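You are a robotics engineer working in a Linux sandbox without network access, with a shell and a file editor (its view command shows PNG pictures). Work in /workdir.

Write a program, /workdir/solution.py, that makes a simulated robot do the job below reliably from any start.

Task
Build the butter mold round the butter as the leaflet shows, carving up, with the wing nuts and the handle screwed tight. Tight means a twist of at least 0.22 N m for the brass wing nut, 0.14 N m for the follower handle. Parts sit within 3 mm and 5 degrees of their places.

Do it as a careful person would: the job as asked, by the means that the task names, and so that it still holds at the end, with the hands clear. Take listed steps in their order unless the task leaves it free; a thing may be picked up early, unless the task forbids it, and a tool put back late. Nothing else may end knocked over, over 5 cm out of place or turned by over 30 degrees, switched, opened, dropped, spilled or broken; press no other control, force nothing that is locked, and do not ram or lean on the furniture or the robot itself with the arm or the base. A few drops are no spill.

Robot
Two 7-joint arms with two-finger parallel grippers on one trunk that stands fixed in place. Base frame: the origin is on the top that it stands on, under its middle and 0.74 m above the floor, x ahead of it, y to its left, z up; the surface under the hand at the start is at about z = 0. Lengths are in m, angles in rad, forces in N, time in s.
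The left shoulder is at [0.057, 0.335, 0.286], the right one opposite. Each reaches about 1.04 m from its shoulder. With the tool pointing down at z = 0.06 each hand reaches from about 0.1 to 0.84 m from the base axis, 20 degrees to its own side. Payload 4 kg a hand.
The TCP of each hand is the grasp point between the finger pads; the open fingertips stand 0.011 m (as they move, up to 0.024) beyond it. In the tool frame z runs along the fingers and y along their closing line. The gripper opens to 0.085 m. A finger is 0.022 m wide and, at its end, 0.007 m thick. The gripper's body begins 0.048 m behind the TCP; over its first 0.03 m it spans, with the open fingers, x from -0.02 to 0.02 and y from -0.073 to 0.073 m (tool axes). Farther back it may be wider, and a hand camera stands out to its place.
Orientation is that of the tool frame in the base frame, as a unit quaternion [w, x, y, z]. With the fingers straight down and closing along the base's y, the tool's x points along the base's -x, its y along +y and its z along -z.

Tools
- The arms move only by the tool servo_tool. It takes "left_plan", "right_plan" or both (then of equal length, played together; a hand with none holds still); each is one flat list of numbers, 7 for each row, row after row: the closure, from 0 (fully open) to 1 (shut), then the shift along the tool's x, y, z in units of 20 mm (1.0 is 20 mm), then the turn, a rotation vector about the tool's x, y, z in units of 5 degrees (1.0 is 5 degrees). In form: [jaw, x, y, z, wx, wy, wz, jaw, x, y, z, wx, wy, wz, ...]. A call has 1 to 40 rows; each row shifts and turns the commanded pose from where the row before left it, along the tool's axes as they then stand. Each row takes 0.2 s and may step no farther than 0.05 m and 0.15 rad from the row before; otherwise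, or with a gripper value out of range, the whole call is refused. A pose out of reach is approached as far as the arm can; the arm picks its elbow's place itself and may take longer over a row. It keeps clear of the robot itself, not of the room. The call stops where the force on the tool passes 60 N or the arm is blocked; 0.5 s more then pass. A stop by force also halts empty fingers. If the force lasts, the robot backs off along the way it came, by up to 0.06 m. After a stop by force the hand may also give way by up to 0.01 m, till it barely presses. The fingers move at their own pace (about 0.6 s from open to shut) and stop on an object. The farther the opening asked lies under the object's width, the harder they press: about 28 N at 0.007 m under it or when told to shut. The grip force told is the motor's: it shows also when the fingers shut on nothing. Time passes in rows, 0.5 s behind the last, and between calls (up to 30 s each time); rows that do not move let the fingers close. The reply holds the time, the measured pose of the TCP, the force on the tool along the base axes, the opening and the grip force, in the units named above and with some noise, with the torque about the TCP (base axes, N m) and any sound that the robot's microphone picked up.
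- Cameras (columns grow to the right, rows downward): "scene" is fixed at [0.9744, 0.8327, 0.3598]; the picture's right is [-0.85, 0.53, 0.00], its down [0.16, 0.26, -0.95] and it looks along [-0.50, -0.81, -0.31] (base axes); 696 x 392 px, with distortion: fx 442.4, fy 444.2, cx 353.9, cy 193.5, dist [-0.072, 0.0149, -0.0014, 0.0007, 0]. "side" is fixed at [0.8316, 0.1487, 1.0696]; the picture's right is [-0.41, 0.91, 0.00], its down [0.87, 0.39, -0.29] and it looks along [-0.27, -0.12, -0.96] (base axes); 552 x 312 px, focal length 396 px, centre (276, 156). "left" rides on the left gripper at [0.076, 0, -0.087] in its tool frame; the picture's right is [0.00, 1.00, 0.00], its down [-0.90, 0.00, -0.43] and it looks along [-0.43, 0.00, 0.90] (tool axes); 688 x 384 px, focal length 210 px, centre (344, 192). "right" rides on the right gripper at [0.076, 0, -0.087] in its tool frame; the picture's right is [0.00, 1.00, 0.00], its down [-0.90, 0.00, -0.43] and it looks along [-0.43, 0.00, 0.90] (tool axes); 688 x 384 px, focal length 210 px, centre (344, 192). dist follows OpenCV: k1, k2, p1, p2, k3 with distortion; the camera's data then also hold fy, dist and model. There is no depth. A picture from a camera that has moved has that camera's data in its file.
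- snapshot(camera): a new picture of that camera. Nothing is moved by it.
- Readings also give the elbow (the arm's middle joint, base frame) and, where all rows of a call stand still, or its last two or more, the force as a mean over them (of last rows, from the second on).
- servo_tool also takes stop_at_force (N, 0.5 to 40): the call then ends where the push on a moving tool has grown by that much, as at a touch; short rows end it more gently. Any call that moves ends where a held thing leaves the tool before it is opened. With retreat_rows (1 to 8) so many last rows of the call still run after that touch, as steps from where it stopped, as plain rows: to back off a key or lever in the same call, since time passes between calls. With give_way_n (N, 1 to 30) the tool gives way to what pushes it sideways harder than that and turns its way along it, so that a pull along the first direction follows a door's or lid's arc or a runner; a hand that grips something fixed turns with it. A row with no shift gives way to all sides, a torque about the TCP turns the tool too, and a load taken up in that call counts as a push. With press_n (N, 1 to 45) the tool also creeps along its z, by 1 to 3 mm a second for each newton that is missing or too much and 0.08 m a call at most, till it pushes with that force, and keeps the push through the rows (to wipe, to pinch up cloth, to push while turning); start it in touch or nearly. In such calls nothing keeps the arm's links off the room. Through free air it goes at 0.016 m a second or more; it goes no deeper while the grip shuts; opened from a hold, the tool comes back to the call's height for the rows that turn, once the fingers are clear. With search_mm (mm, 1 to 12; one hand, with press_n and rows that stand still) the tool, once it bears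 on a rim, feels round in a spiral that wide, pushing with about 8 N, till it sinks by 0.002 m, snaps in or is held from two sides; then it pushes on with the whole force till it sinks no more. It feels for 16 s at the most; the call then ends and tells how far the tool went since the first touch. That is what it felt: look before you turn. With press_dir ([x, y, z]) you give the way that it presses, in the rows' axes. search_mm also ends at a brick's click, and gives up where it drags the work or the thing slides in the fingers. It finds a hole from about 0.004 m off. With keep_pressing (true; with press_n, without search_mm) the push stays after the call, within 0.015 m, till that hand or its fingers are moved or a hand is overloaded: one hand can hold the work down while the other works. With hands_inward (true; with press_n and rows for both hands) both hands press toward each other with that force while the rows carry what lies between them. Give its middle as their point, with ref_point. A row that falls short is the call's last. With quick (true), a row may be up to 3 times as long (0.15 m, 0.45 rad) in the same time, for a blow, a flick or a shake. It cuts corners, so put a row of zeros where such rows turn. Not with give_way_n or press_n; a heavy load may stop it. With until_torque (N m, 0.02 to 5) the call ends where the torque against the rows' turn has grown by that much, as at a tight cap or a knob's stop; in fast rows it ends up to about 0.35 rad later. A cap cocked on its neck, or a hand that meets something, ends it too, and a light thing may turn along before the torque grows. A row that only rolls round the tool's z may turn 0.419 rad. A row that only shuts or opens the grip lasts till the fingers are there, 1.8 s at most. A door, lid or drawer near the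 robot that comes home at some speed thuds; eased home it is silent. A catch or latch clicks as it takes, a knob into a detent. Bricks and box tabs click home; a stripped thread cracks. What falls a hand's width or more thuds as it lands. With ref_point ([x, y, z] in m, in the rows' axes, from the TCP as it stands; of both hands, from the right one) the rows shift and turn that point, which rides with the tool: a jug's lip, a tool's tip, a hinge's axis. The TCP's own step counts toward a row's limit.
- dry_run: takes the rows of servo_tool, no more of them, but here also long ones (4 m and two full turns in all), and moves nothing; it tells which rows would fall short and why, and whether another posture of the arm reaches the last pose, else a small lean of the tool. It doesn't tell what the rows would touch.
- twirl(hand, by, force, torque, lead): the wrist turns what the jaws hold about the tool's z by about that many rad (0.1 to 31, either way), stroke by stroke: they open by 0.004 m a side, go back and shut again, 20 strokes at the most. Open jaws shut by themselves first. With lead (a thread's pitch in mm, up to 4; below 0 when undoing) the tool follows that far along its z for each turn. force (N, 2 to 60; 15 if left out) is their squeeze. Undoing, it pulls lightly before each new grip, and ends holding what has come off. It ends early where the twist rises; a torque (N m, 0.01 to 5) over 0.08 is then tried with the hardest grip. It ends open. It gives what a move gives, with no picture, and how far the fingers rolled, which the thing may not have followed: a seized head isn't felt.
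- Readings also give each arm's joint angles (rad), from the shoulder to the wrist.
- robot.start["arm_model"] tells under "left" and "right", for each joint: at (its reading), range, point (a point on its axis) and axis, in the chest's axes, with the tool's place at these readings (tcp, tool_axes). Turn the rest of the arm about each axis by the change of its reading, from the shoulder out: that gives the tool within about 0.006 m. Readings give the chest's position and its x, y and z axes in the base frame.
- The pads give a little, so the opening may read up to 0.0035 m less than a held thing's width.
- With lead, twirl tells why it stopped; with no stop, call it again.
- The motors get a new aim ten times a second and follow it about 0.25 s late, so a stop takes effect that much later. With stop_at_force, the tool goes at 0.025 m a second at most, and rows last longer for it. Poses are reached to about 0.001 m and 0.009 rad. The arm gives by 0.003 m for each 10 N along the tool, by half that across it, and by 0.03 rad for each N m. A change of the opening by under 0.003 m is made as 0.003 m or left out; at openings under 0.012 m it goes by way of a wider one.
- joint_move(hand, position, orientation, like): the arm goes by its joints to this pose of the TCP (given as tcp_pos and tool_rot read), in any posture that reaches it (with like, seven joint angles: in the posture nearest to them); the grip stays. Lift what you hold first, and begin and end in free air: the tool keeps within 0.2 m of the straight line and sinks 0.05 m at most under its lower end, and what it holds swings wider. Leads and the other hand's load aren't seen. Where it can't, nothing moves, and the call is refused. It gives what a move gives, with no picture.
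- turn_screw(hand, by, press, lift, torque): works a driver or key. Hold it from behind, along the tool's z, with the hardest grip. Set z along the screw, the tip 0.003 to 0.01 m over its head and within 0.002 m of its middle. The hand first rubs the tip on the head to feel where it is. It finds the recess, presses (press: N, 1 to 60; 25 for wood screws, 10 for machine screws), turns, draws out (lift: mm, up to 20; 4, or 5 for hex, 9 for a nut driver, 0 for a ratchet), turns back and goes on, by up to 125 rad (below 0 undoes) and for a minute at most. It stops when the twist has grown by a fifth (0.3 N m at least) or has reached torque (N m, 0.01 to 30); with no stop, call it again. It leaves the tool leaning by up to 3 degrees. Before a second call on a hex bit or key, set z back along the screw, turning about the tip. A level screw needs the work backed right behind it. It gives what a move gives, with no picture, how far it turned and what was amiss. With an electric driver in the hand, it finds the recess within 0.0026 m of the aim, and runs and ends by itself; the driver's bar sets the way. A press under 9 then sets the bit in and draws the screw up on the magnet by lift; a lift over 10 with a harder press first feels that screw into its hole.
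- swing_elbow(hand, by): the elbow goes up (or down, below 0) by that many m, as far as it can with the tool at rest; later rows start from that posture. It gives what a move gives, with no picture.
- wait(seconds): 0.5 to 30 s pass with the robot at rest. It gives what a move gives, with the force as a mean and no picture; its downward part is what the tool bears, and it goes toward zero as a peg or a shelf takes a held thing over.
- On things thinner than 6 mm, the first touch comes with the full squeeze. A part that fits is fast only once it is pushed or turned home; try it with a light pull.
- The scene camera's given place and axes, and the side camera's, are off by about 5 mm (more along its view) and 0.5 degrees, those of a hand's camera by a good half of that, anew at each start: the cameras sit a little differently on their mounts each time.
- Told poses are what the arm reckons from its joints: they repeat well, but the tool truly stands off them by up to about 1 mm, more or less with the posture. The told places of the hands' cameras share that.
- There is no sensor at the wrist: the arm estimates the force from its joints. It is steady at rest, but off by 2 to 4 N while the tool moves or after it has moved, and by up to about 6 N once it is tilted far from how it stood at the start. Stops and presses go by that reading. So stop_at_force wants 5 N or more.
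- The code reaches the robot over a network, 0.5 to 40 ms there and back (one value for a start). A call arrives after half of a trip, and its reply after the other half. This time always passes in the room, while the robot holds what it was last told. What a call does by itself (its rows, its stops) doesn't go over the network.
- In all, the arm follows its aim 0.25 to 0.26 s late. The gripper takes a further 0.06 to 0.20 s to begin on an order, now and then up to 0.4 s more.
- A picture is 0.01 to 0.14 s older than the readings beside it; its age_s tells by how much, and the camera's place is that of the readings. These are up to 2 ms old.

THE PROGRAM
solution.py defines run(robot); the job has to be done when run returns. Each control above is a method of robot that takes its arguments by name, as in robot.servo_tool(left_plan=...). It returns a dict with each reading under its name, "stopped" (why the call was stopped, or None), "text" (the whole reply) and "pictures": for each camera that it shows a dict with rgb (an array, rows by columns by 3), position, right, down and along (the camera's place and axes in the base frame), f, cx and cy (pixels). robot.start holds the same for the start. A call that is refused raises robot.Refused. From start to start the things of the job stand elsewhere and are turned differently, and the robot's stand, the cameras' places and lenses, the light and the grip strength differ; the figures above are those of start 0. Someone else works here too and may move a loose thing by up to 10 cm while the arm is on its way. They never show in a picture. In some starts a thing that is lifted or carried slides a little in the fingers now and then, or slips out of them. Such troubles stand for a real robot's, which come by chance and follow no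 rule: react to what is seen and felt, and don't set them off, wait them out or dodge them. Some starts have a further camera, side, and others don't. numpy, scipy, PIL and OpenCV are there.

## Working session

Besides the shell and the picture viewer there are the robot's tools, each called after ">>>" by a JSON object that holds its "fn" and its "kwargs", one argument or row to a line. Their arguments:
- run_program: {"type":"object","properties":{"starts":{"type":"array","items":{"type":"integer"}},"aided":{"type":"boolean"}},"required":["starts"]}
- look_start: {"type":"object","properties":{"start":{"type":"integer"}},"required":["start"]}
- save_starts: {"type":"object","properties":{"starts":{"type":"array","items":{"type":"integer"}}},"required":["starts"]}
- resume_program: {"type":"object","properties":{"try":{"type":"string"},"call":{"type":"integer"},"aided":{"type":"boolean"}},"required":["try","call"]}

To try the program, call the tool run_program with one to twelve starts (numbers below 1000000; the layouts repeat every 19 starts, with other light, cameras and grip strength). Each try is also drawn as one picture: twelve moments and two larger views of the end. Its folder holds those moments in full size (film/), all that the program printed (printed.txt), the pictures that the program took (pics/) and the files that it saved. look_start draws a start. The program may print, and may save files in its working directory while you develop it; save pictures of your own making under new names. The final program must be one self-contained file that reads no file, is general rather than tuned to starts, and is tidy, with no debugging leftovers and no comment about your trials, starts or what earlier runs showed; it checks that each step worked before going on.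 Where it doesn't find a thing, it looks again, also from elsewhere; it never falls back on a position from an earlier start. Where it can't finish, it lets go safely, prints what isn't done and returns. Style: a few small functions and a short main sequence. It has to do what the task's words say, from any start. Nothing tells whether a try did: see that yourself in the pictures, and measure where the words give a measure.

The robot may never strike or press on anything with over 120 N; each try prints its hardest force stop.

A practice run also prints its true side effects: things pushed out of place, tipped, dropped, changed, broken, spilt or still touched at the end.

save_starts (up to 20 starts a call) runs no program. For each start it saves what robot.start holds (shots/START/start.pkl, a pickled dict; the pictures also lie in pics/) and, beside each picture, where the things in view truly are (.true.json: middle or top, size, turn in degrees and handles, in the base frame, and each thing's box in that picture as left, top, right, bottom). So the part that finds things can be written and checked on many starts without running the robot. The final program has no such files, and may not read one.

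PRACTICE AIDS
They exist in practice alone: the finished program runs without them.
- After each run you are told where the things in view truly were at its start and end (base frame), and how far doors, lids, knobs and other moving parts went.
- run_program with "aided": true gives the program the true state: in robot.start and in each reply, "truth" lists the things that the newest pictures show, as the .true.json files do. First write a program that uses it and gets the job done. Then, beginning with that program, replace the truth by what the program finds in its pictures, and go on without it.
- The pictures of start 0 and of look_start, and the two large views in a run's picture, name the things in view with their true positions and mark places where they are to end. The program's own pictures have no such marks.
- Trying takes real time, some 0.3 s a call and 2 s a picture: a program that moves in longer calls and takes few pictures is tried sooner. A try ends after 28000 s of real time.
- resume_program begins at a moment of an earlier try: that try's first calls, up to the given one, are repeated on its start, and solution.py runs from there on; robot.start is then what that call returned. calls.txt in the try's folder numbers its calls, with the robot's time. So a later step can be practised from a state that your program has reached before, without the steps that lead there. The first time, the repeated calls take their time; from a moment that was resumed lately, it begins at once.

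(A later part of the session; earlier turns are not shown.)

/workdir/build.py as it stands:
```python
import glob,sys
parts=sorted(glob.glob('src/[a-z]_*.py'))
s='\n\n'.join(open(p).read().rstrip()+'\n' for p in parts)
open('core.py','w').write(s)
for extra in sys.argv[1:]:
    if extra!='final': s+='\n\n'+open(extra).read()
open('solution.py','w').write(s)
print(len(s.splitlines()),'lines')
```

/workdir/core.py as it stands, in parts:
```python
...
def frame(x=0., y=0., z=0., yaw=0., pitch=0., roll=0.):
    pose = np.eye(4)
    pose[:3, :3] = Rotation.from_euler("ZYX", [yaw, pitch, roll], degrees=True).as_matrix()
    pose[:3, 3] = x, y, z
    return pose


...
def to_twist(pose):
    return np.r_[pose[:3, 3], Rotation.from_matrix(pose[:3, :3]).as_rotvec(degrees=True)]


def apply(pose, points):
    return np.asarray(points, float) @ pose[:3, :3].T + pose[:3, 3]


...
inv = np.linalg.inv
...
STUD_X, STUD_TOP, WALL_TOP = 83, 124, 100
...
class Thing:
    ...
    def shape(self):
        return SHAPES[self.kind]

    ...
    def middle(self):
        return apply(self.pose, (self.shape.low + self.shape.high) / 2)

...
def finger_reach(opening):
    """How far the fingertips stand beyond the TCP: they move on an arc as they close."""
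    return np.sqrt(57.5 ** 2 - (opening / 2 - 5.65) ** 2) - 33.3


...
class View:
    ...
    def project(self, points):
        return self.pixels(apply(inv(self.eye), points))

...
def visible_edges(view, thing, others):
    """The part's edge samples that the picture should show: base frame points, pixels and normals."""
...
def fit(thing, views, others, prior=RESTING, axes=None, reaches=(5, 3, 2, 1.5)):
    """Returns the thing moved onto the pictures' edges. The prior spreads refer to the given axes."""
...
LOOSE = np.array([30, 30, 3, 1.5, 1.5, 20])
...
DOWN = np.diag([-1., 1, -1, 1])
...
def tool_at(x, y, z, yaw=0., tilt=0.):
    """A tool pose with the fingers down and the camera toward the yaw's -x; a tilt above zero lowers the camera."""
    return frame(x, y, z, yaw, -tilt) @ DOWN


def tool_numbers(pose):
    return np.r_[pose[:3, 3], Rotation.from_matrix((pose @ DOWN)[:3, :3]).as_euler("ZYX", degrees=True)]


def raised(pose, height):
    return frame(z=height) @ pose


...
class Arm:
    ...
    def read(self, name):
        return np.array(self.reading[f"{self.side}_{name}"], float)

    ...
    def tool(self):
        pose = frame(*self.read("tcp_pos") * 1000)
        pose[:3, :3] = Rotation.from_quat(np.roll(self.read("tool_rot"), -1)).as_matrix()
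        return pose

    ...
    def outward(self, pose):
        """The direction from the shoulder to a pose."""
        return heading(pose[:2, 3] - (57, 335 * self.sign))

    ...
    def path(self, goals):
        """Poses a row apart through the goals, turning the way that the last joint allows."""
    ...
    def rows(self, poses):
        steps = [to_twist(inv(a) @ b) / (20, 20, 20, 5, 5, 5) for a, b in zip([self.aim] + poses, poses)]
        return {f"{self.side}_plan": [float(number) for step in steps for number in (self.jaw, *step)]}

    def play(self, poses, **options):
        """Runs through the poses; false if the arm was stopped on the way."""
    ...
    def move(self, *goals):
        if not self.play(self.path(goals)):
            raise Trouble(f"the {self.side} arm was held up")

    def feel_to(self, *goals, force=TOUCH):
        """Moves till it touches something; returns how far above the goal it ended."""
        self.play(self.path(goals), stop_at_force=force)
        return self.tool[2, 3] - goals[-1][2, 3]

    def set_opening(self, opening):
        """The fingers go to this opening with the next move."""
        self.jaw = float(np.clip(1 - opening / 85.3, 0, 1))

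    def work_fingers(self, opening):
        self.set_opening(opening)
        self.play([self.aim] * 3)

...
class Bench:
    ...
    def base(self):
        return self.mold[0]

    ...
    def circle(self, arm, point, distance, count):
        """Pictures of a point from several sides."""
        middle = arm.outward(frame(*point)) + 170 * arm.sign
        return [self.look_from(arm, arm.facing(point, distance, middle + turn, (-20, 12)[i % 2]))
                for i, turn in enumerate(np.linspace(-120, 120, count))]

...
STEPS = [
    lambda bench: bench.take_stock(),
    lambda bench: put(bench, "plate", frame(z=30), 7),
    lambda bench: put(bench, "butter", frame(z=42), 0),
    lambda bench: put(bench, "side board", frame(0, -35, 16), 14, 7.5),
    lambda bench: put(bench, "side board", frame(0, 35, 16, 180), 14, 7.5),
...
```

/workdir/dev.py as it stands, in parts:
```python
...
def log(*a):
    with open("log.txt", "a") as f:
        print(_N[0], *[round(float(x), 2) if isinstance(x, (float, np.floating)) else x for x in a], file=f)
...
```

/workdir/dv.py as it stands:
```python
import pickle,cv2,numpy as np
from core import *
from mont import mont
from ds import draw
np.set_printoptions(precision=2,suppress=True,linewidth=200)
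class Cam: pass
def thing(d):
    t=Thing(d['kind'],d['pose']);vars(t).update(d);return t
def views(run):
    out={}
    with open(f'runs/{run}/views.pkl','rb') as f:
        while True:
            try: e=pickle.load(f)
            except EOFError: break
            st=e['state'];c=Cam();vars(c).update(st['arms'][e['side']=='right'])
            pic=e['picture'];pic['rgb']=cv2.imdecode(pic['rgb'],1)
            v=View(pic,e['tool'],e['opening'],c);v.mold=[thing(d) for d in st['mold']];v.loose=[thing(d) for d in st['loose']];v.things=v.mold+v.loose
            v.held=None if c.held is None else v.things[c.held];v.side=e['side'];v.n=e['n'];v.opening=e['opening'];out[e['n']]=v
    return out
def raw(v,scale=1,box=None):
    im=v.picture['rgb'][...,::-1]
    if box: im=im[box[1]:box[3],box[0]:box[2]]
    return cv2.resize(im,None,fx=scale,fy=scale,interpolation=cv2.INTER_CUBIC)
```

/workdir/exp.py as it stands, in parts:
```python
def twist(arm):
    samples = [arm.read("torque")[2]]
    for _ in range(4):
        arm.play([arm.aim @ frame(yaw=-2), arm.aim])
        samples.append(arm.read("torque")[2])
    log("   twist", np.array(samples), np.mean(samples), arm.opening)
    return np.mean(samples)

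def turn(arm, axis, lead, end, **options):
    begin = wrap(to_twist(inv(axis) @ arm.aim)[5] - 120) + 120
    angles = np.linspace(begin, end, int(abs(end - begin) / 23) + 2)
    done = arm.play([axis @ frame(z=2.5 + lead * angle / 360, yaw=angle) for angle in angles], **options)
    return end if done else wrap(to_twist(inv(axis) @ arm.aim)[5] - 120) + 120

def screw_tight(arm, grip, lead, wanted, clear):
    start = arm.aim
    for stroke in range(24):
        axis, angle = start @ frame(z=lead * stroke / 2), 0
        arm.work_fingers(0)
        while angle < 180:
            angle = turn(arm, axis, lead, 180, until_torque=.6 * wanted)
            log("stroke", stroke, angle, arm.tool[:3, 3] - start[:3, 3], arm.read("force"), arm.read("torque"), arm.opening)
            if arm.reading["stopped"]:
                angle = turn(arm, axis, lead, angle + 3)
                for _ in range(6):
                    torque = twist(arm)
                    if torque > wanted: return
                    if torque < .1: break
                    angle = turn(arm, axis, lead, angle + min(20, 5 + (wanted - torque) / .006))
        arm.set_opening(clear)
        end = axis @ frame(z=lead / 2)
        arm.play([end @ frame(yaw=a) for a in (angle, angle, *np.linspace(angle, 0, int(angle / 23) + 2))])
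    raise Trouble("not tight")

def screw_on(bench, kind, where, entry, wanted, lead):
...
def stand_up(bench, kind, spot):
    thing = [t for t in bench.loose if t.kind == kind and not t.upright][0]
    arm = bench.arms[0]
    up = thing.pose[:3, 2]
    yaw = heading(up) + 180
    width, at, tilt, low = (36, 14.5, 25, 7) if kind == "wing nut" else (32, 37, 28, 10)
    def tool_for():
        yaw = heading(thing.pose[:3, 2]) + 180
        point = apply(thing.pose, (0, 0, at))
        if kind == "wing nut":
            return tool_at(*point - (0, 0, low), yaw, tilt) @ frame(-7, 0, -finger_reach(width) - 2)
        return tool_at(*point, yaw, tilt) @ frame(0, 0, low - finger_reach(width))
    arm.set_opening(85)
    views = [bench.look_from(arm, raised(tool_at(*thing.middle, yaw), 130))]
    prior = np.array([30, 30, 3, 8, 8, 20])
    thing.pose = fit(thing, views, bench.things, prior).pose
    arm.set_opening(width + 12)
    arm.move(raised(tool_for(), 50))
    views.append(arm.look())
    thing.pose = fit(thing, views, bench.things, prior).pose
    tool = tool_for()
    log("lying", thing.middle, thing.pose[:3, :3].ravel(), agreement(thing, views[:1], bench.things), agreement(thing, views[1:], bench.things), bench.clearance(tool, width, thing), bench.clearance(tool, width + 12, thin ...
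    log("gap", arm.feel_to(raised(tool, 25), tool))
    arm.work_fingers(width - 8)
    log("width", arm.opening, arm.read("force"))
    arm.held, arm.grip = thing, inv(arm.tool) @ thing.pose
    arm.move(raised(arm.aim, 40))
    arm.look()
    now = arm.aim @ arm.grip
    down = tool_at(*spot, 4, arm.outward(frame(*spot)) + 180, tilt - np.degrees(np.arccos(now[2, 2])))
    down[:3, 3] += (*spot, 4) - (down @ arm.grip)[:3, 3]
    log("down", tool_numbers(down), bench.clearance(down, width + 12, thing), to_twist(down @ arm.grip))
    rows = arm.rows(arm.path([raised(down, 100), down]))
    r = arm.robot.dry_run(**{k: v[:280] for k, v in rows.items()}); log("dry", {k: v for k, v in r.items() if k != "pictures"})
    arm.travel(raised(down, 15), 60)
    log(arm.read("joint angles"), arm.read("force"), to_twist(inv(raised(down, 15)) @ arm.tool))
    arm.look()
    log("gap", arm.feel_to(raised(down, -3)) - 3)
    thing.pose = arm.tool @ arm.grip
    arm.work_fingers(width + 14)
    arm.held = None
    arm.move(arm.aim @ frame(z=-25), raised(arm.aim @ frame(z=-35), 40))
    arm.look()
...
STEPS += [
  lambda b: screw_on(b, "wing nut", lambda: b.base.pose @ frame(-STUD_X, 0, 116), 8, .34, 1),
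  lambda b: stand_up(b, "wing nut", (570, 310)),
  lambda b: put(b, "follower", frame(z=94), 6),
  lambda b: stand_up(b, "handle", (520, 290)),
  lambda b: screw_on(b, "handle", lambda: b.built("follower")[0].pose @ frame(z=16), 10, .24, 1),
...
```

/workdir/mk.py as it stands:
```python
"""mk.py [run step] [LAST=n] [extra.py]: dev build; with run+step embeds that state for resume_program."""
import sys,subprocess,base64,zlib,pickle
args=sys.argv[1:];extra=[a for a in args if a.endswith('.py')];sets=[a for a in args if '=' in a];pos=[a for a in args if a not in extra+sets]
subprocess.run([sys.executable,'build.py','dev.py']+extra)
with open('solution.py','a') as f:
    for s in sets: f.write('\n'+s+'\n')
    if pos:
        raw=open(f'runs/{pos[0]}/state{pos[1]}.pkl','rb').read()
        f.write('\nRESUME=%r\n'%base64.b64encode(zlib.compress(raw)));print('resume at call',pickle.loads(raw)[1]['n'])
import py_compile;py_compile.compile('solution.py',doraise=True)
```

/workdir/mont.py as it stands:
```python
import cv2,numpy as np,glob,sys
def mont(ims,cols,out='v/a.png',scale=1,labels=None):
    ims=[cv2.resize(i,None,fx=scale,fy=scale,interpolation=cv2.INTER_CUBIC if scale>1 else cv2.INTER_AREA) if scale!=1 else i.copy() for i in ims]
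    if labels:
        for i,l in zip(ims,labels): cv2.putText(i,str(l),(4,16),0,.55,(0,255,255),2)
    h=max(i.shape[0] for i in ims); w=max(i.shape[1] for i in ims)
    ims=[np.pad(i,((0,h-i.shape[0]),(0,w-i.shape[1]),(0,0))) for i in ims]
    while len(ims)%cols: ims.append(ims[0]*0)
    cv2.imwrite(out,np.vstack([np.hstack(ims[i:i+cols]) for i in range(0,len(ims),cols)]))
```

```bash
cd /workdir; tail -4 runs/013_start1/calls.log | cut -c1-460; python - <<'E'
from dv import *
V=views('013_start1');print(list(V))
v=V[308];t=[t for t in v.loose if t.kind=='wing nut'][0]
t2=fit(t,[V[305],v],v.things,np.array([30,30,3,8,8,20]))
u=v.project(t2.middle[None])[0].astype(int);b=(u[0]-50,u[1]-40,u[0]+50,u[1]+40)
v2=V[226];t3=[t for t in v2.loose if t.kind=='wing nut' and t.upright][0];t3=fit(t3,[V[223],v2],v2.things,LOOSE);u=v2.project(t3.middle[None])[0].astype(int);b2=(u[0]-50,u[1]-40,u[0]+50,u[1]+40)
cr=lambda im,b:im[b[1]*6:b[3]*6,b[0]*6:b[2]*6]
def dr(v,t):
    im=raw(v,6).copy();P,u,n,o=visible_edges(v,t,[])
    for a in u: cv2.circle(im,tuple(((a+.5)*6).astype(int)),2,(255,0,0),-1)
    return im
mont([raw(v,6,b),cr(dr(v,t2),b),raw(v2,6,b2),cr(dr(v2,t3),b2)],2)
E
```

```text
308 snapshot {'camera': 'left'} 
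309 servo_tool {'left_plan': 2, 'stop_at_force': 6} p [552.1 242.3  30.2] F [-0.3, 1.3, 0.8] T [-0.16, -0.23, 0.16] w 47.9 0.0 q7 -1.271 
310 servo_tool {'left_plan': 3} p [553.5 242.9  33.9] F [0.7, 2.4, 7.8] T [0.22, -0.06, 0.01] w 26.9 5.0 q7 -1.272 
311 servo_tool {'left_plan': 2} p [552.3 241.9  70. ] F [1.0, 0.2, 0.5] T [0.01, -0.05, 0.11] w 28.0 0.1 q7 -1.274 STOP stopped in row 2 (left hand): the held thing left the tool; the commanded pose is now the measured one
[223, 226, 232, 302, 305, 308]
```

View /workdir/v/a.png

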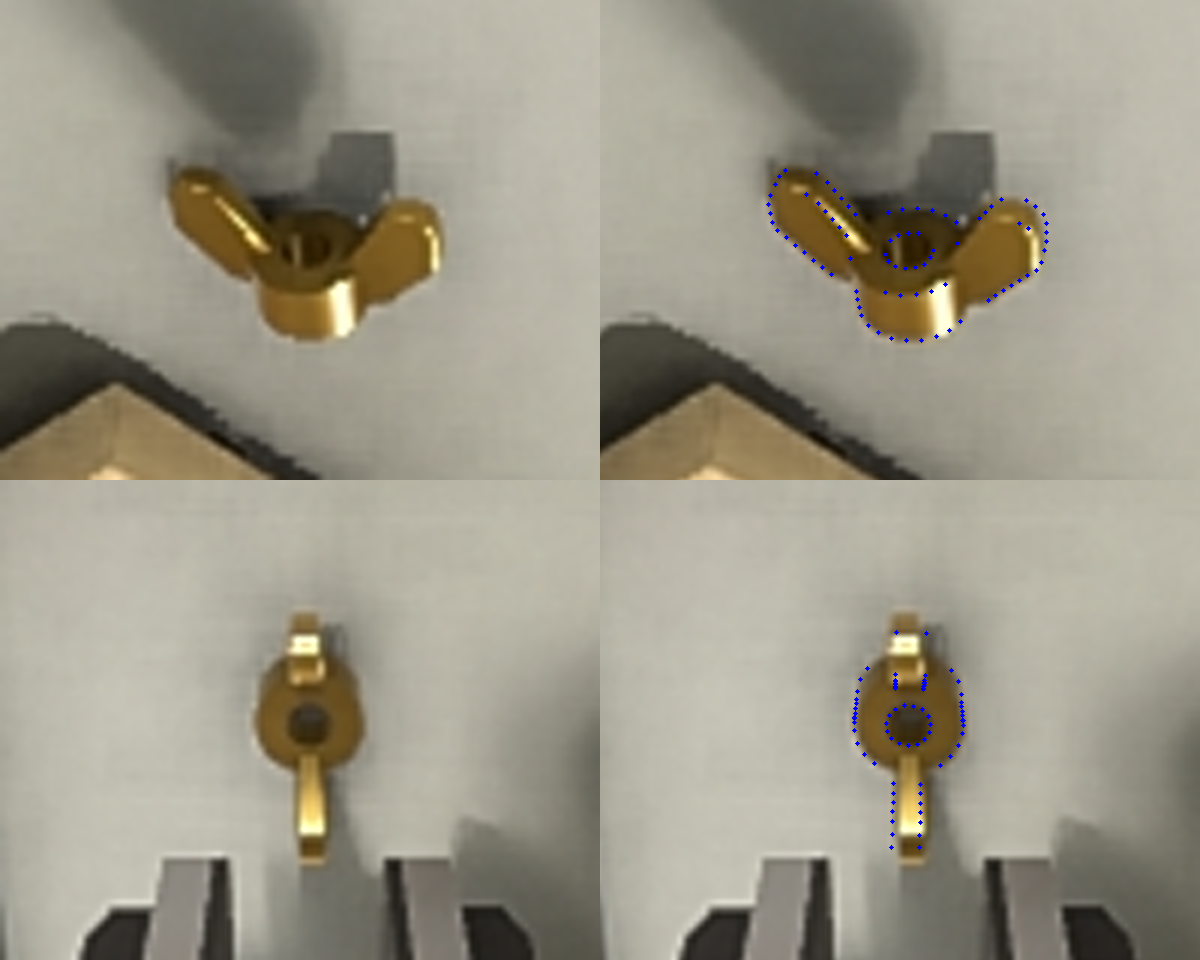

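```bash
cd /workdir; sed -n '/^237/,/^280/p' runs/013_start1/calls.log | sed 's/servo_tool//; s/left_plan//; s/until_torque/ut/; s/ T \[.*\] w/ w/' | cut -c1-110
```

```text
237  {'': 1, 'stop_at_force': 6} p [405.3 -16.1 158.8] F [0.5, 1.3, 0.6] w 3.8 33.3 q7 -1.367 STOP stopped in 
238  {'': 3} p [405.3 -16.1 158.8] F [0.5, 1.4, 0.3] w 3.8 33.1 q7 -1.367 
239  {'': 9, 'ut': 0.20400000000000001} p [406.9 -14.9 158.4] F [1.3, 1.2, 3.8] w 3.8 33.4 q7 1.004 
240  {'': 11} p [405.1 -16.6 157.5] F [-1.2, -1.0, -0.1] w 50.0 0.0 q7 -0.763 
241  {'': 3} p [405.1 -16.  158.1] F [-0.6, 0.0, 1.0] w 3.8 33.2 q7 -0.764 
242  {'': 9, 'ut': 0.20400000000000001} p [405.3 -15.8 157.6] F [-0.4, 2.9, 5.2] w 3.8 33.4 q7 1.004 
243  {'': 11} p [405.3 -16.4 157.4] F [0.0, 0.2, -0.3] w 50.0 0.2 q7 -0.763 
244  {'': 3} p [404.8 -16.2 157.4] F [1.1, 0.7, -1.0] w 3.8 34.1 q7 -0.764 
245  {'': 9, 'ut': 0.20400000000000001} p [405.6 -15.3 156.9] F [0.7, 1.1, 4.4] w 3.8 33.9 q7 1.002 
246  {'': 11} p [404.1 -16.  156. ] F [-0.7, 0.7, -1.3] w 50.0 0.1 q7 -0.759 
247  {'': 3} p [404.5 -15.7 156.7] F [-1.2, 0.9, -0.1] w 3.8 33.6 q7 -0.761 
248  {'': 9, 'ut': 0.20400000000000001} p [405.6 -15.1 156.2] F [-0.7, 3.5, 5.3] w 3.8 33.7 q7 1.0 
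249  {'': 11} p [404.2 -16.3 155.7] F [-0.9, 0.4, -0.5] w 49.7 0.0 q7 -0.764 
250  {'': 3} p [405.  -16.  155.8] F [-1.2, -0.4, -0.5] w 3.8 34.0 q7 -0.761 
251  {'': 9, 'ut': 0.20400000000000001} p [405.3 -15.4 155.2] F [0.4, 0.9, 5.0] w 3.8 33.3 q7 1.0 
252  {'': 11} p [405.1 -16.5 155.2] F [0.1, 1.3, 0.2] w 50.0 0.0 q7 -0.759 
253  {'': 3} p [405.2 -16.3 155. ] F [-1.2, 0.8, 0.0] w 3.8 33.4 q7 -0.759 
254  {'': 9, 'ut': 0.20400000000000001} p [405.5 -15.8 154.4] F [1.2, 1.8, 5.0] w 3.8 33.5 q7 0.997 
255  {'': 11} p [405.2 -16.7 153.7] F [0.3, 1.0, -0.7] w 50.0 0.1 q7 -0.763 
256  {'': 3} p [405.  -15.7 154. ] F [0.5, 0.4, -0.3] w 3.8 33.3 q7 -0.759 
257  {'': 9, 'ut': 0.20400000000000001} p [405.1 -15.5 153.5] F [0.4, 2.8, 7.0] w 3.8 32.5 q7 0.993 
258  {'': 11} p [404.5 -16.4 153.1] F [-0.3, 0.2, 1.2] w 49.7 0.0 q7 -0.763 
259  {'': 3} p [404.5 -16.4 153. ] F [-1.5, 1.1, 0.4] w 3.8 33.1 q7 -0.764 
260  {'': 9, 'ut': 0.20400000000000001} p [405.4 -15.6 152.7] F [0.0, 2.2, 3.6] w 3.8 33.9 q7 0.993 
261  {'': 11} p [404.2 -16.3 152.7] F [-1.0, 0.4, -0.8] w 50.0 0.1 q7 -0.757 
262  {'': 3} p [405.2 -15.9 152.1] F [0.7, -0.2, 1.0] w 3.8 33.7 q7 -0.757 
263  {'': 9, 'ut': 0.20400000000000001} p [404.9 -15.9 151.6] F [-2.0, 2.7, 2.4] w 3.8 33.9 q7 0.991 
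264  {'': 11} p [404.8 -16.7 151.7] F [1.5, 1.5, -0.5] w 50.0 0.1 q7 -0.759 
265  {'': 3} p [404.9 -15.9 151.3] F [0.2, 0.1, -0.3] w 3.8 33.7 q7 -0.756 
266  {'': 9, 'ut': 0.20400000000000001} p [404.8 -15.9 151.2] F [0.8, -1.2, -1.1] w 3.8 33.1 q7 -0.524 STOP st
267  {'': 2} p [404.8 -15.8 151.2] F [-1.7, 2.0, 0.3] w 3.8 33.5 q7 -0.48 
268  {'': 2} p [404.8 -15.9 151.2] F [0.1, 1.5, -0.2] w 3.8 33.7 q7 -0.478 
269  {'': 2} p [404.8 -15.9 151.2] F [-0.3, 2.9, 0.0] w 3.8 33.5 q7 -0.476 
270  {'': 2} p [404.8 -15.8 151.2] F [-1.9, 1.8, -0.1] w 3.8 33.6 q7 -0.478 
271  {'': 2} p [404.8 -15.8 151.2] F [0.0, 1.7, 0.7] w 3.8 33.3 q7 -0.48 
272  {'': 8, 'ut': 0.20400000000000001} p [405.6 -15.1 150.9] F [-2.6, 1.2, 0.4] w 3.8 33.8 q7 0.993 
273  {'': 11} p [405.5 -16.2 154.1] F [-1.0, 0.5, 1.7] w 50.0 0.0 q7 -0.766 
274  {'': 3} p [405.2 -15.6 153.5] F [-0.1, 0.4, -0.6] w 3.8 33.4 q7 -0.763 
275  {'': 9, 'ut': 0.20400000000000001} p [405.4 -15.6 153. ] F [0.0, 2.0, 5.5] w 3.8 33.0 q7 0.99 
276  {'': 11} p [405.1 -16.1 152.5] F [-1.4, 0.8, -0.6] w 50.0 0.1 q7 -0.77 
277  {'': 3} p [405.4 -15.9 152.9] F [-2.2, 1.9, -0.1] w 3.8 33.4 q7 -0.771 
278  {'': 9, 'ut': 0.20400000000000001} p [405.6 -15.6 152.3] F [-1.0, -0.6, -0.7] w 3.8 33.0 q7 0.983 STOP st
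279  {'': 2} p [405.6 -15.6 152.3] F [-0.9, 1.5, 2.7] w 3.8 33.1 q7 1.03 
280  {'': 2} p [405.7 -15.7 152.3] F [0.0, 2.8, 4.2] w 3.8 33.2 q7 1.026 
```

```bash
cd /workdir; python - <<'E'
s=open('exp.py').read()
s=s.replace('(36, 14.5, 25, 7)','(36, 14.5, 10, 7)')
s=s.replace('''tool_at(*point - (0, 0, low), yaw, tilt) @ frame(-7, 0, -finger_reach(width) - 2)''','''tool_at(*point[:2], 4, yaw) @ frame(3.5) @ DOWN @ frame(pitch=-tilt) @ DOWN @ frame(-11, 0, -finger_reach(width + 12))''')
s=s.replace('''    log("gap", arm.feel_to(raised(tool, 25), tool))
''','''    if kind == "wing nut":
        log("gap", arm.feel_to(raised(tool, 25), raised(tool, -3)) - 3)
        arm.move(raised(arm.aim, 1.5))
    else: log("gap", arm.feel_to(raised(tool, 25), tool))
''')
s=s.replace("tilt - np.degrees(np.arccos(now[2, 2])))","max(-60, tilt - np.degrees(np.arccos(now[2, 2]))))")
s=s.replace('''    down[:3, 3] += (*spot, 4) - (down @ arm.grip)[:3, 3]
''','''    down[:2, 3] += spot - (down @ arm.grip)[:2, 3]
    down[2, 3] += 4 - apply(down @ arm.grip, thing.shape.points)[:, 2].min()
''')
s=s.replace('''  lambda b: screw_on(b, "wing nut", lambda: b.base.pose @ frame(-STUD_X, 0, 116), 8, .34, 1),\n''','')
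s=s.replace('''np.linspace(angle, 0, int(angle / 23) + 2))])
''','''np.linspace(angle, 0, int(angle / 23) + 2))])
        arm.aim = raised(arm.aim, .7 * (arm.tool[2, 3] - arm.aim[2, 3]))
''').replace("        arm.work_fingers(0)\n        while","        arm.set_opening(0); arm.play([axis] * 3)\n        while")
open('exp.py','w').write(s)
E
python mk.py 008_start1 9 exp.py
```

```text
1027 lines
resume at call 220
```

>>> {"fn": "resume_program", "kwargs": {
  "try": "008_start1",
  "call": 219
}}

```text
start 1: the program ran to its end; ended at 370 s after 19 calls; force stops 0; side effects: none; picture: runs/014_start1/film.png
truly, at the start (base frame, m): mold base middle [0.49, -0.017, 0.062], turned 179.0 degrees; carved plate middle [0.385, 0.175, 0.018], turned 90.0 degrees; butter block middle [0.568, -0.346, 0.03], turned 90.0 degrees; side board middle [0.368, -0.348, 0.046], turned 90.0 degrees; end board middle [0.483, -0.407, 0.039], turned 90.0 degrees; yoke middle [0.425, 0.282, 0.02], turned 90.0 degrees; side board middle [0.423, -0.347, 0.046], turned 90.0 degrees; end board middle [0.483, -0.287, 0.039], turned 90.0 degrees; yoke middle [0.442, 0.367, 0.018], turned -161.0 degrees; follower board middle [0.48, 0.175, 0.025], turned 90.0 degrees; brass wing nut middle [0.58, 0.145, 0.014], turned 90.0 degrees; brass wing nut middle [0.548, 0.235, 0.012], turned 144.0 degrees; follower handle middle [0.604, 0.394, 0.015], turned 19.0 degrees; enamel tray middle [0.485, 0.23, 0.008], turned 90.0 degrees; butter mold leaflet middle [0.194, -0.041, 0.133], turned 91.0 degrees; enamel tray middle [0.478, -0.347, 0.01], turned 90.0 degrees
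truly, at the end (base frame, m): mold base middle [0.49, -0.017, 0.062], turned 179.0 degrees; carved plate middle [0.49, -0.017, 0.036], turned 179.0 degrees; butter block middle [0.492, -0.016, 0.068], turned -1.0 degrees; side board middle [0.492, 0.018, 0.058], turned 179.0 degrees; end board middle [0.557, -0.019, 0.065], turned 88.0 degrees; yoke middle [0.574, -0.02, 0.1], turned -1.0 degrees; side board middle [0.49, -0.052, 0.058], turned -1.0 degrees; end board middle [0.424, -0.019, 0.065], turned 90.0 degrees; yoke middle [0.407, -0.016, 0.1], turned 179.0 degrees; follower board middle [0.48, 0.175, 0.025], turned 90.0 degrees; brass wing nut middle [0.58, 0.145, 0.014], turned 90.0 degrees; brass wing nut middle [0.57, 0.31, 0.014], turned 70.0 degrees; follower handle middle [0.604, 0.394, 0.015], turned 19.0 degrees; enamel tray middle [0.485, 0.23, 0.008], turned 90.0 degrees; enamel tray middle [0.478, -0.347, 0.01], turned 90.0 degrees; yellow t-shirt middle [0.163, -0.536, 0.034], its own corners (two of the hem, then the upper outer ends) [[0.163, -0.467, 0.002], [0.163, -0.524, 0.001], [0.07, -0.565, 0.001], [0.245, -0.477, 0.005]], the middle of its top edge [0.158, -0.627, 0.002], 21% lying open
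FAILED Trouble('the left arm was held up')
```

```bash
cd /workdir; cat runs/014_start1/log.txt | cut -c1-420 
```

```text
220 STEP 9
226 lying [546.84 235.45  11.  ] [-0.77 -0.13  0.63  0.62  0.13  0.78 -0.18  0.98 -0.02] 0.69 0.58 -0.16 1.45 72.32 [ 0.13  0.76  0.06  1.53 -0.21  0.97 -0.76]
227 gap -0.08
229 width 34.7 [-0.5  1.6  3.4]
232 down [557.92 310.47  24.63 177.21  60.     0.  ] 1.38 [570.   310.     6.69  15.31  17.59  75.83]
233 dry {'stopped': None, 'text': 'left hand would fall short: row 12 (row 12: joint 4 at its end (1 is at the shoulder); short by 0.007 m and 0.122 rad; another posture of the arm reaches the last pose)', 'left hand would fall short': 'row 12 (row 12: joint 4 at its end (1 is at the shoulder); short by 0.007 m and 0.122 rad; another posture of the arm reaches the last pose)'}
234 [-0.81  1.8  -1.22  2.49  3.03  1.65 -1.64] [-1.8 -0.5 -0.8] [ 1.03 -1.24 -0.34  0.08  0.16 -0.09]
237 gap 2.17
239 Traceback (most recent call last):
  File "solution.py", line 913, in run
    STEPS[i](bench)
    ~~~~~~~~^^^^^^^
  File "solution.py", line 1023, in <lambda>
    lambda b: stand_up(b, "wing nut", (570, 310)),
              ~~~~~~~~^^^^^^^^^^^^^^^^^^^^^^^^^^^
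  File "solution.py", line 1018, in stand_up
    arm.move(arm.aim @ frame(z=-25), raised(arm.aim @ frame(z=-35), 40))
    ~~~~~~~~^^^^^^^^^^^^^^^^^^^^^^^^^^^^^^^^^^^^^^^^^^^^^^^^^^^^^^^^^^^^
  File "solution.py", line 600, in move
    raise Trouble(f"the {self.side} arm was held up")
<run_path>.Trouble: the left arm was held up
```

```bash
cd /workdir; cp exp.py exp_screw.py; cat > exp2.py <<'E'
def go(arm, tag, pose):
    ok = arm.play(arm.path([pose]))
    log(tag, ok, tool_numbers(pose), "q", arm.read("joint angles"), "elbow", (arm.read("elbow") * 1000).round(), "err", np.linalg.norm(to_twist(inv(pose) @ arm.tool)[:3]), np.linalg.norm(to_twist(inv(pose) @ arm.tool)[3:]))
def postures(bench):
    arm = bench.arms[0]
    bench.arms[1].move(tool_at(480, -450, 250, 220))
    for spot in ((570, 300), (460, 250)):
        for h in (-95, -70, -45):
            go(arm, "vert", tool_at(*spot, 200, 170))
            go(arm, "  down", tool_at(*spot, 90, h + 180, -60))
            go(arm, "  back", arm.aim @ frame(z=-35))
    for spot in ((600, 300), (400, 420)):
        for yaw in (60, 20, -10, 260, 300, 330):
            go(arm, "vert", tool_at(*spot, 200, 170))
            go(arm, "  pick", tool_at(*spot, 90, yaw, 25))
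    go(arm, "vert", tool_at(*spot, 200, 170))
STEPS[:] = [postures]
E
python mk.py exp2.py
```

```text
936 lines
```

>>> {"fn": "run_program", "kwargs": {
  "starts": [1]
}}

```text
start 1: the program ran to its end; ended at 187 s after 44 calls; force stops 0; side effects: pressed on panel door with the arm or base; picture: runs/015_start1/film.png
truly, at the start (base frame, m): mold base middle [0.49, -0.017, 0.062], turned 179.0 degrees; carved plate middle [0.385, 0.175, 0.018], turned 90.0 degrees; butter block middle [0.568, -0.346, 0.03], turned 90.0 degrees; side board middle [0.368, -0.348, 0.046], turned 90.0 degrees; end board middle [0.483, -0.407, 0.039], turned 90.0 degrees; yoke middle [0.425, 0.282, 0.02], turned 90.0 degrees; side board middle [0.423, -0.347, 0.046], turned 90.0 degrees; end board middle [0.483, -0.287, 0.039], turned 90.0 degrees; yoke middle [0.442, 0.367, 0.018], turned -161.0 degrees; follower board middle [0.48, 0.175, 0.025], turned 90.0 degrees; brass wing nut middle [0.58, 0.145, 0.014], turned 90.0 degrees; brass wing nut middle [0.548, 0.235, 0.012], turned 144.0 degrees; follower handle middle [0.604, 0.394, 0.015], turned 19.0 degrees; enamel tray middle [0.485, 0.23, 0.008], turned 90.0 degrees; butter mold leaflet middle [0.194, -0.041, 0.133], turned 91.0 degrees; enamel tray middle [0.478, -0.347, 0.01], turned 90.0 degrees
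truly, at the end (base frame, m): mold base middle [0.49, -0.017, 0.062], turned 179.0 degrees; carved plate middle [0.385, 0.175, 0.018], turned 90.0 degrees; butter block middle [0.568, -0.346, 0.03], turned 90.0 degrees; side board middle [0.368, -0.348, 0.046], turned 90.0 degrees; end board middle [0.483, -0.407, 0.039], turned 90.0 degrees; yoke middle [0.425, 0.282, 0.02], turned 90.0 degrees; side board middle [0.423, -0.347, 0.046], turned 90.0 degrees; end board middle [0.483, -0.287, 0.039], turned 90.0 degrees; yoke middle [0.442, 0.367, 0.018], turned -161.0 degrees; follower board middle [0.48, 0.175, 0.025], turned 90.0 degrees; brass wing nut middle [0.58, 0.145, 0.014], turned 90.0 degrees; brass wing nut middle [0.548, 0.235, 0.012], turned 144.0 degrees; follower handle middle [0.604, 0.394, 0.015], turned 19.0 degrees; enamel tray middle [0.478, -0.347, 0.01], turned 90.0 degrees; enamel tray middle [0.485, 0.23, 0.008], turned 90.0 degrees; yellow t-shirt middle [0.163, -0.536, 0.034], its own corners (two of the hem, then the upper outer ends) [[0.163, -0.467, 0.002], [0.163, -0.524, 0.001], [0.07, -0.565, 0.001], [0.245, -0.477, 0.005]], the middle of its top edge [0.158, -0.627, 0.002], 21% lying open
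```

```bash
cd /workdir; cat runs/015_start1/log.txt | cut -c1-190 | sed 's/  */ /g'
```

```text
0 STEP 0
2 vert True [570. 300. 200. 170. 0. 0.] q [ 0.09 0.56 0.06 1.44 -0.04 1.15 0.14] elbow [285. 314. 641.] err 1.57 0.29
3 down True [570. 300. 90. 85. 60. -0.] q [-0.84 1.32 -0.93 1.29 -0.07 1.2 1.96] elbow [326. 637. 394.] err 1.14 0.23
4 back True [572.64 330.2 107.5 85. 60. -0. ] q [-0.86 1.3 -0.93 1.23 -0.07 1.29 1.96] elbow [317. 642. 402.] err 1.41 0.21
5 vert True [570. 300. 200. 170. 0. 0.] q [ 0.08 0.56 0.04 1.44 -0.03 1.14 0.14] elbow [284. 317. 642.] err 1.24 0.27
6 down True [570. 300. 90. 110. 60. -0.] q [-1.09 1.32 -1.08 1.74 -0. 0.59 1.73] elbow [240. 695. 394.] err 1.32 0.08
7 back True [559.63 328.48 107.5 110. 60. -0. ] q [-1.15 1.29 -1.1 1.73 -0. 0.67 1.73] elbow [216. 702. 407.] err 0.86 0.21
8 vert True [570. 300. 200. 170. 0. 0.] q [ 0.06 0.56 -0. 1.44 0. 1.15 0.11] elbow [285. 323. 641.] err 2.25 0.17
9 down True [570. 300. 90. 135. 60. 0.] q [-1.16 1.3 -1.09 2.13 0.23 -0.11 1.29] elbow [213. 704. 404.] err 1.77 0.13
10 back False [548.57 321.43 107.5 135. 60. 0. ] q [-1.14 1.29 -1.08 2.15 0.23 -0.13 1.28] elbow [221. 699. 408.] err 41.29 0.72
11 vert True [460. 250. 200. 170. 0. 0.] q [ 0.28 0.35 0.12 1.8 -0.04 0.99 0.02] elbow [199. 295. 681.] err 0.88 0.29
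12 down True [460. 250. 90. 85. 60. -0.] q [-0.99 1.25 -0.97 1.78 -0.06 0.87 1.99] elbow [272. 667. 423.] err 0.42 0.34
13 back True [462.64 280.2 107.5 85. 60. -0. ] q [-1.03 1.22 -0.98 1.73 -0.05 0.97 1.99] elbow [255. 671. 436.] err 0.36 0.16
14 vert True [460. 250. 200. 170. 0. 0.] q [ 0.28 0.35 0.12 1.8 -0.04 0.99 0.03] elbow [199. 295. 681.] err 0.73 0.16
15 down False [460. 250. 90. 110. 60. -0.] q [-1.2 1.25 -1.09 2.2 0. 0.2 1.72] elbow [196. 704. 422.] err 5.59 3.87
16 back False [451.38 277.51 113.01 112.31 58.06 -1.16] q [-1.21 1.24 -1.1 2.2 0. 0.23 1.71] elbow [193. 704. 427.] err 32.74 1.25
17 vert True [460. 250. 200. 170. 0. 0.] q [ 0.28 0.35 0.12 1.8 -0.05 0.99 0.03] elbow [199. 296. 681.] err 1.14 0.55
18 down False [460. 250. 90. 135. 60. 0.] q [-0.93 0.82 -1.05 2.53 -0.26 -0.47 1.14] elbow [235. 577. 578.] err 29.4 18.24
19 back False [439.95 264.41 144.42 144.67 44.37 0.31] q [-1.12 1.08 -1.48 2.53 -0.98 -0.66 1.88] elbow [210. 667. 489.] err 12.51 0.58
20 vert True [600. 300. 200. 170. 0. 0.] q [-0.49 0.95 -1.24 1.29 -2.25 -1.47 2.65] elbow [355. 497. 535.] err 1.0 0.42
21 pick True [600. 300. 90. 60. -25. 0.] q [ 0.44 0.73 0.22 1.67 -2.69 -0.69 -1.66] elbow [318. 216. 598.] err 1.43 0.31
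22 vert True [600. 300. 200. 170. 0. 0.] q [-0.5 1.02 -1.36 1.29 -2.16 -1.54 2.6 ] elbow [366. 510. 512.] err 0.92 0.46
23 pick True [600. 300. 90. 20. -25. 0.] q [ 0.28 0.62 0.15 1.92 -2.62 -0.26 -1.01] elbow [297. 266. 628.] err 1.0 0.34
24 vert True [600. 300. 200. 170. 0. 0.] q [-0.5 1.02 -1.37 1.29 -2.14 -1.55 2.59] elbow [367. 511. 510.] err 0.93 0.42
25 pick True [600. 300. 90. -10. -25. 0.] q [-0.18 0.63 -0.29 1.95 -2.56 -0.18 -0.39] elbow [300. 380. 627.] err 1.1 0.14
26 vert True [600. 300. 200. 170. 0. 0.] q [-0.51 1.04 -1.4 1.29 -2.13 -1.57 2.59] elbow [369. 513. 506.] err 1.17 0.46
27 pick True [ 600. 300. 90. -100. -25. 0.] q [-0.67 1.19 -1.18 1.33 -2.49 -1.19 1.37] elbow [358. 580. 447.] err 0.62 0.46
28 vert True [600. 300. 200. 170. 0. 0.] q [-0.5 1.03 -1.4 1.29 -2.13 -1.57 2.58] elbow [369. 512. 506.] err 1.09 0.42
29 pick True [600. 300. 90. -60. -25. 0.] q [-0.74 0.98 -1.01 1.69 -2.49 -0.67 0.65] elbow [310. 570. 525.] err 0.41 0.28
30 vert True [600. 300. 200. 170. 0. 0.] q [-0.5 1.04 -1.41 1.29 -2.12 -1.58 2.58] elbow [371. 513. 503.] err 0.88 0.47
31 pick True [600. 300. 90. -30. -25. 0.] q [-0.53 0.75 -0.68 1.88 -2.45 -0.33 -0.02] elbow [302. 479. 596.] err 1.09 0.3
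32 vert True [400. 420. 200. 170. 0. 0.] q [-1.15 0.98 -1.75 1.94 -2.17 -1.51 2.5 ] elbow [189. 652. 524.] err 0.59 0.36
33 pick True [400. 420. 90. 60. -25. 0.] q [ 0.62 0.5 0.72 2.4 -2.68 -0.13 -1.51] elbow [231. 215. 653.] err 1.51 0.23
34 vert True [400. 420. 200. 170. 0. 0.] q [-1.12 1.07 -1.83 1.95 -2.12 -1.61 2.43] elbow [206. 667. 492.] err 0.82 0.61
35 pick True [400. 420. 90. 20. -25. 0.] q [-0.97 0.66 -1.08 2.53 -1.24 -0.7 -2.04] elbow [195. 545. 622.] err 0.86 0.34
36 vert True [400. 420. 200. 170. 0. 0.] q [-0.51 0.26 -0.3 1.96 0.09 0.95 0.34] elbow [148. 386. 694.] err 1.0 0.21
37 pick True [400. 420. 90. -10. -25. 0.] q [-0.59 0.4 -0.13 2.49 -2.01 0.23 -0.5 ] elbow [192. 425. 674.] err 0.95 0.25
38 vert True [400. 420. 200. 170. 0. 0.] q [-0.56 0.26 -0.37 1.96 0.12 0.95 0.31] elbow [147. 392. 693.] err 0.64 0.49
39 pick True [ 400. 420. 90. -100. -25. 0.] q [-0.62 0.63 -0.1 1.91 -0.34 0.93 -0.62] elbow [257. 477. 627.] err 1.1 0.15
40 vert True [400. 420. 200. 170. 0. 0.] q [-0.57 0.26 -0.38 1.96 0.12 0.94 0.3 ] elbow [146. 393. 693.] err 1.16 0.29
41 pick True [400. 420. 90. -60. -25. 0.] q [-0.72 0.52 -0.1 2.17 -0.7 0.63 -0.85] elbow [213. 470. 652.] err 1.32 0.3
42 vert True [400. 420. 200. 170. 0. 0.] q [-0.57 0.26 -0.38 1.96 0.12 0.94 0.31] elbow [146. 392. 693.] err 1.12 0.16
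43 pick True [400. 420. 90. -30. -25. 0.] q [-0.84 0.46 -0.3 2.38 -1.13 0.28 -0.95] elbow [179. 470. 665.] err 1.42 0.31
44 vert True [400. 420. 200. 170. 0. 0.] q [-0.55 0.26 -0.35 1.96 0.1 0.94 0.33] elbow [146. 389. 693.] err 1.12 0.47
44 STEP 1
```

```bash
cd /workdir
python - <<'E'
s=open('exp.py').read()
s=s.replace("arm.outward(frame(*spot)) + 180, max(-60","90, max(-60")
s=s.replace('''  lambda b: stand_up(b, "wing nut", (570, 310)),\n''','').replace("(520, 290)","(590, 200)")
s=s.replace('''    rows = arm.rows(arm.path([raised(down, 100), down]))
    r = arm.robot.dry_run(**{k: v[:280] for k, v in rows.items()}); log("dry", {k: v for k, v in r.items() if k != "pictures"})
''','')
s=s.replace("(32, 37, 28, 10)","(32, 37, 30, 8)")
s=s.replace("if torque > wanted: return","if torque > wanted: return more(arm, axis, lead, angle)")
s+='''
def more(arm, axis, lead, angle):
    for k in range(14):
        angle = turn(arm, axis, lead, angle + 8); log(angle); twist(arm)
        log([l for l in open("texts.log").read().split("\\n")[-200:] if "crack" in l or "sound" in l][:2])
'''
open('exp.py','w').write(s)
E
python mk.py 008_start1 9 exp.py
```

```text
1029 lines
resume at call 220
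```

>>> {"fn": "resume_program", "kwargs": {
  "try": "008_start1",
  "call": 219
}}

```text
start 1: the program ran to its end; ended at 570 s after 184 calls; force stops 0; side effects: none; picture: runs/016_start1/film.png
truly, at the start (base frame, m): mold base middle [0.49, -0.017, 0.062], turned 179.0 degrees; carved plate middle [0.385, 0.175, 0.018], turned 90.0 degrees; butter block middle [0.568, -0.346, 0.03], turned 90.0 degrees; side board middle [0.368, -0.348, 0.046], turned 90.0 degrees; end board middle [0.483, -0.407, 0.039], turned 90.0 degrees; yoke middle [0.425, 0.282, 0.02], turned 90.0 degrees; side board middle [0.423, -0.347, 0.046], turned 90.0 degrees; end board middle [0.483, -0.287, 0.039], turned 90.0 degrees; yoke middle [0.442, 0.367, 0.018], turned -161.0 degrees; follower board middle [0.48, 0.175, 0.025], turned 90.0 degrees; brass wing nut middle [0.58, 0.145, 0.014], turned 90.0 degrees; brass wing nut middle [0.548, 0.235, 0.012], turned 144.0 degrees; follower handle middle [0.604, 0.394, 0.015], turned 19.0 degrees; enamel tray middle [0.485, 0.23, 0.008], turned 90.0 degrees; butter mold leaflet middle [0.194, -0.041, 0.133], turned 91.0 degrees; enamel tray middle [0.478, -0.347, 0.01], turned 90.0 degrees
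truly, at the end (base frame, m): mold base middle [0.49, -0.017, 0.062], turned 178.0 degrees; carved plate middle [0.49, -0.016, 0.036], turned 178.0 degrees; butter block middle [0.492, -0.015, 0.068], turned -2.0 degrees; side board middle [0.492, 0.019, 0.058], turned 178.0 degrees; end board middle [0.557, -0.019, 0.065], turned 87.0 degrees; yoke middle [0.574, -0.019, 0.1], turned -2.0 degrees; side board middle [0.488, -0.052, 0.058], turned -2.0 degrees; end board middle [0.417, -0.018, 0.065], turned 100.0 degrees; yoke middle [0.407, -0.013, 0.1], turned 178.0 degrees; follower board middle [0.488, -0.016, 0.107], turned 176.0 degrees; brass wing nut middle [0.582, 0.148, 0.014], turned 90.0 degrees; brass wing nut middle [0.548, 0.238, 0.011], turned 145.0 degrees; follower handle middle [0.488, -0.016, 0.137], turned 125.0 degrees; enamel tray middle [0.478, -0.347, 0.01], turned 90.0 degrees; butter mold leaflet middle [0.194, -0.041, 0.133], turned 91.0 degrees; enamel tray middle [0.487, 0.231, 0.008], turned 90.0 degrees
FAILED Trouble('the left arm was held up')
```

```bash
cd /workdir; cat runs/016_start1/log.txt | cut -c1-220 | grep -v '^[0-9]* \[\]$' | sed 's/  */ /g'
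```

```text
220 STEP 9
220 options [5.46 5.92 5.57 5.09]
226 pick follower [480.04 176.12 10.45 -0.59 0.62 90.14] 0.97 0.95
232 line up [ 1.62 0.29 -1.04 0.01 -1.1 -0.07] [ 0.32 -0.39 0.09 -0. -0.01 -0.06] 0.83 0.8
237 gap 0.33
241 placed follower [ 1.07 -0.11 -1.34 -0.01 0.02 0.43] 0.88
241 STEP 10
247 lying [603.01 393.14 16.46] [ 0.32 0.1 -0.94 -0.95 0.02 -0.32 -0.01 1. 0.1 ] 0.82 0.63 -2.01 -2.96 -157.0 [-0.04 0.6 -0.02 2.08 1.8 0.17 1.07]
248 gap 7.88
249 width 30.4 [-1.9 0. 2.7]
252 down [588.19 222.61 49.62 90. 53.85 0. ] 12.9 [590. 200. 3.87 -0.09 -0.19 -0.51]
253 [-0.68 1.22 -0.8 1.46 -0.22 0.88 1.96] [0.1 1.1 0.9] [-0.41 0.99 -0.69 0.07 -0.06 -0.14]
256 gap 2.28
260 STEP 11
266 pick handle [ 588.72 200.33 4.35 -0.18 0.68 -179.57] 0.94 0.9
272 line up [-0.96 0.24 -0.07 -0.02 0.56 0. ] [-0.19 1.26 0.17 -0. -0. 0.07] 0.85 0.97
275 gap 7.24
277 stroke 0 31.09 [ 0. -0.3 -0.1] [0.3 1.2 1.5] [ 0.07 -0.1 -0.07] 31.5
282 twist [ 0.14 0.06 -0.04 0.11 0.05] 0.06 31.5
283 stroke 0 180 [ 0. -0.8 -1.2] [-1.4 1.2 3.2] [ 0.12 -0.15 0.15] 31.5
286 stroke 1 11.53 [-0.1 -0.4 -1.2] [-0.8 1.2 1.1] [-0.14 -0.32 -0.07] 31.5
291 twist [ 0.16 0.08 -0.08 -0.02 0.07] 0.04 31.5
292 stroke 1 180 [ 0.5 -0.6 -2.3] [ 0.4 -0.2 2.5] [-0.06 -0.09 0.1 ] 31.5
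295 stroke 2 180 [ 0.5 -0.3 -3. ] [-0.2 0.6 3.7] [-0.23 -0.08 0.03] 31.5
298 stroke 3 35.23 [-0.3 -0.3 -1.3] [-0.4 -1.1 1.5] [-0.09 -0.16 0.1 ] 31.5
303 twist [ 0.01 -0.02 0.04 0.07 -0.04] 0.01 31.5
304 stroke 3 67.79 [ 0.1 0.7 -1.9] [-0.7 0.8 -0.8] [-0.1 -0.19 0.1 ] 31.5
309 twist [-0.04 0.03 0.17 0.11 0.11] 0.08 31.5
310 stroke 3 180 [ 0.6 -0.7 -2.5] [-0.6 0.3 3.1] [ 0.07 -0.27 0.12] 31.5
313 stroke 4 30.3 [ 0. -0.9 -2.6] [-0.8 1.9 1.4] [-0.28 -0.21 0.08] 31.5
318 twist [0.03 0.05 0.03 0.14 0.12] 0.07 31.5
319 stroke 4 180 [-0.2 -0.7 -3.5] [-2.4 0.2 2.9] [ 0.27 -0.19 -0.12] 31.5
322 stroke 5 173.93 [ 0.7 -1.1 -3.9] [ 0.3 -0.9 0.5] [ 0.09 -0.2 -0.19] 31.5
327 twist [0.12 0.05 0.09 0.12 0.22] 0.12 31.5
332 twist [0.44 0.45 0.4 0.31 0.26] 0.37 31.1
333 204.93
337 twist [0.72 0.41 0.38 0.36 0.27] 0.43 31.5
338 212.93
342 twist [0.42 0.34 0.35 0.19 0.26] 0.31 31.1
343 220.93
347 twist [0.66 0.53 0.58 0.41 0.3 ] 0.5 31.5
348 228.93
352 twist [0.3 0.37 0.23 0.31 0.12] 0.27 31.1
353 236.93
357 twist [0.58 0.54 0.41 0.37 0.57] 0.49 31.1
358 244.93
362 twist [0.39 0.2 0.33 0.23 0.17] 0.26 31.5
363 252.93
367 twist [0.55 0.45 0.47 0.44 0.37] 0.46 31.1
368 260.93
372 twist [0.48 0.47 0.4 0.4 0.23] 0.4 31.5
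373 268.93
377 twist [0.54 0.55 0.42 0.53 0.49] 0.51 31.1
378 276.93
382 twist [0.63 0.4 0.42 0.39 0.31] 0.43 31.5
383 284.93
387 twist [0.33 0.37 0.38 0.45 0.21] 0.35 31.1
388 292.93
392 twist [0.33 0.34 0.41 0.29 0.38] 0.35 31.5
393 300.93
397 twist [0.34 0.19 0.33 0.26 0.18] 0.26 31.1
398 -57.63
402 twist [0.41 0.19 0.22 0.25 0.34] 0.28 31.1
404 Traceback (most recent call last):
 File "solution.py", line 913, in run
 STEPS[i](bench)
 ~~~~~~~~^^^^^^^
 File "solution.py", line 1023, in <lambda>
 lambda b: screw_on(b, "handle", lambda: b.built("follower")[0].pose @ frame(z=16), 10, .24, 1),
 ~~~~~~~~^^^^^^^^^^^^^^^^^^^^^^^^^^^^^^^^^^^^^^^^^^^^^^^^^^^^^^^^^^^^^^^^^^^^^^^^^^^^
 File "solution.py", line 971, in screw_on
 let_go(bench, arm, grip, arm.tool @ arm.grip)
 ~~~~~~^^^^^^^^^^^^^^^^^^^^^^^^^^^^^^^^^^^^^^^
 File "solution.py", line 825, in let_go
 arm.move(raised(arm.aim, 60))
 ~~~~~~~~^^^^^^^^^^^^^^^^^^^^^
 File "solution.py", line 600, in move
 raise Trouble(f"the {self.side} arm was held up")
<run_path>.Trouble: the left arm was held up
```

```bash
cd /workdir; tail -2 runs/016_start1/calls.log | cut -c1-330; python - <<'E'
from dv import *
V=views('016_start1');print(list(V))
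mont([raw(V[n],1.6,(144,40,544,340)) for n in (232,241,247,272)],2)
E
```

```text
403 servo_tool {'left_plan': 3} p [488.4 -16.6 166.2] F [0.2, 1.6, -0.1] T [-0.18, -0.02, -0.04] w 50.0 0.0 q7 3.051 
404 servo_tool {'left_plan': 2} p [487.1 -16.6 195.3] F [0.7, 2.0, -0.6] T [-0.25, 0.12, 0.05] w 50.0 0.1 q7 3.068 
[223, 226, 232, 241, 244, 247, 252, 255, 260, 263, 266, 272]
```

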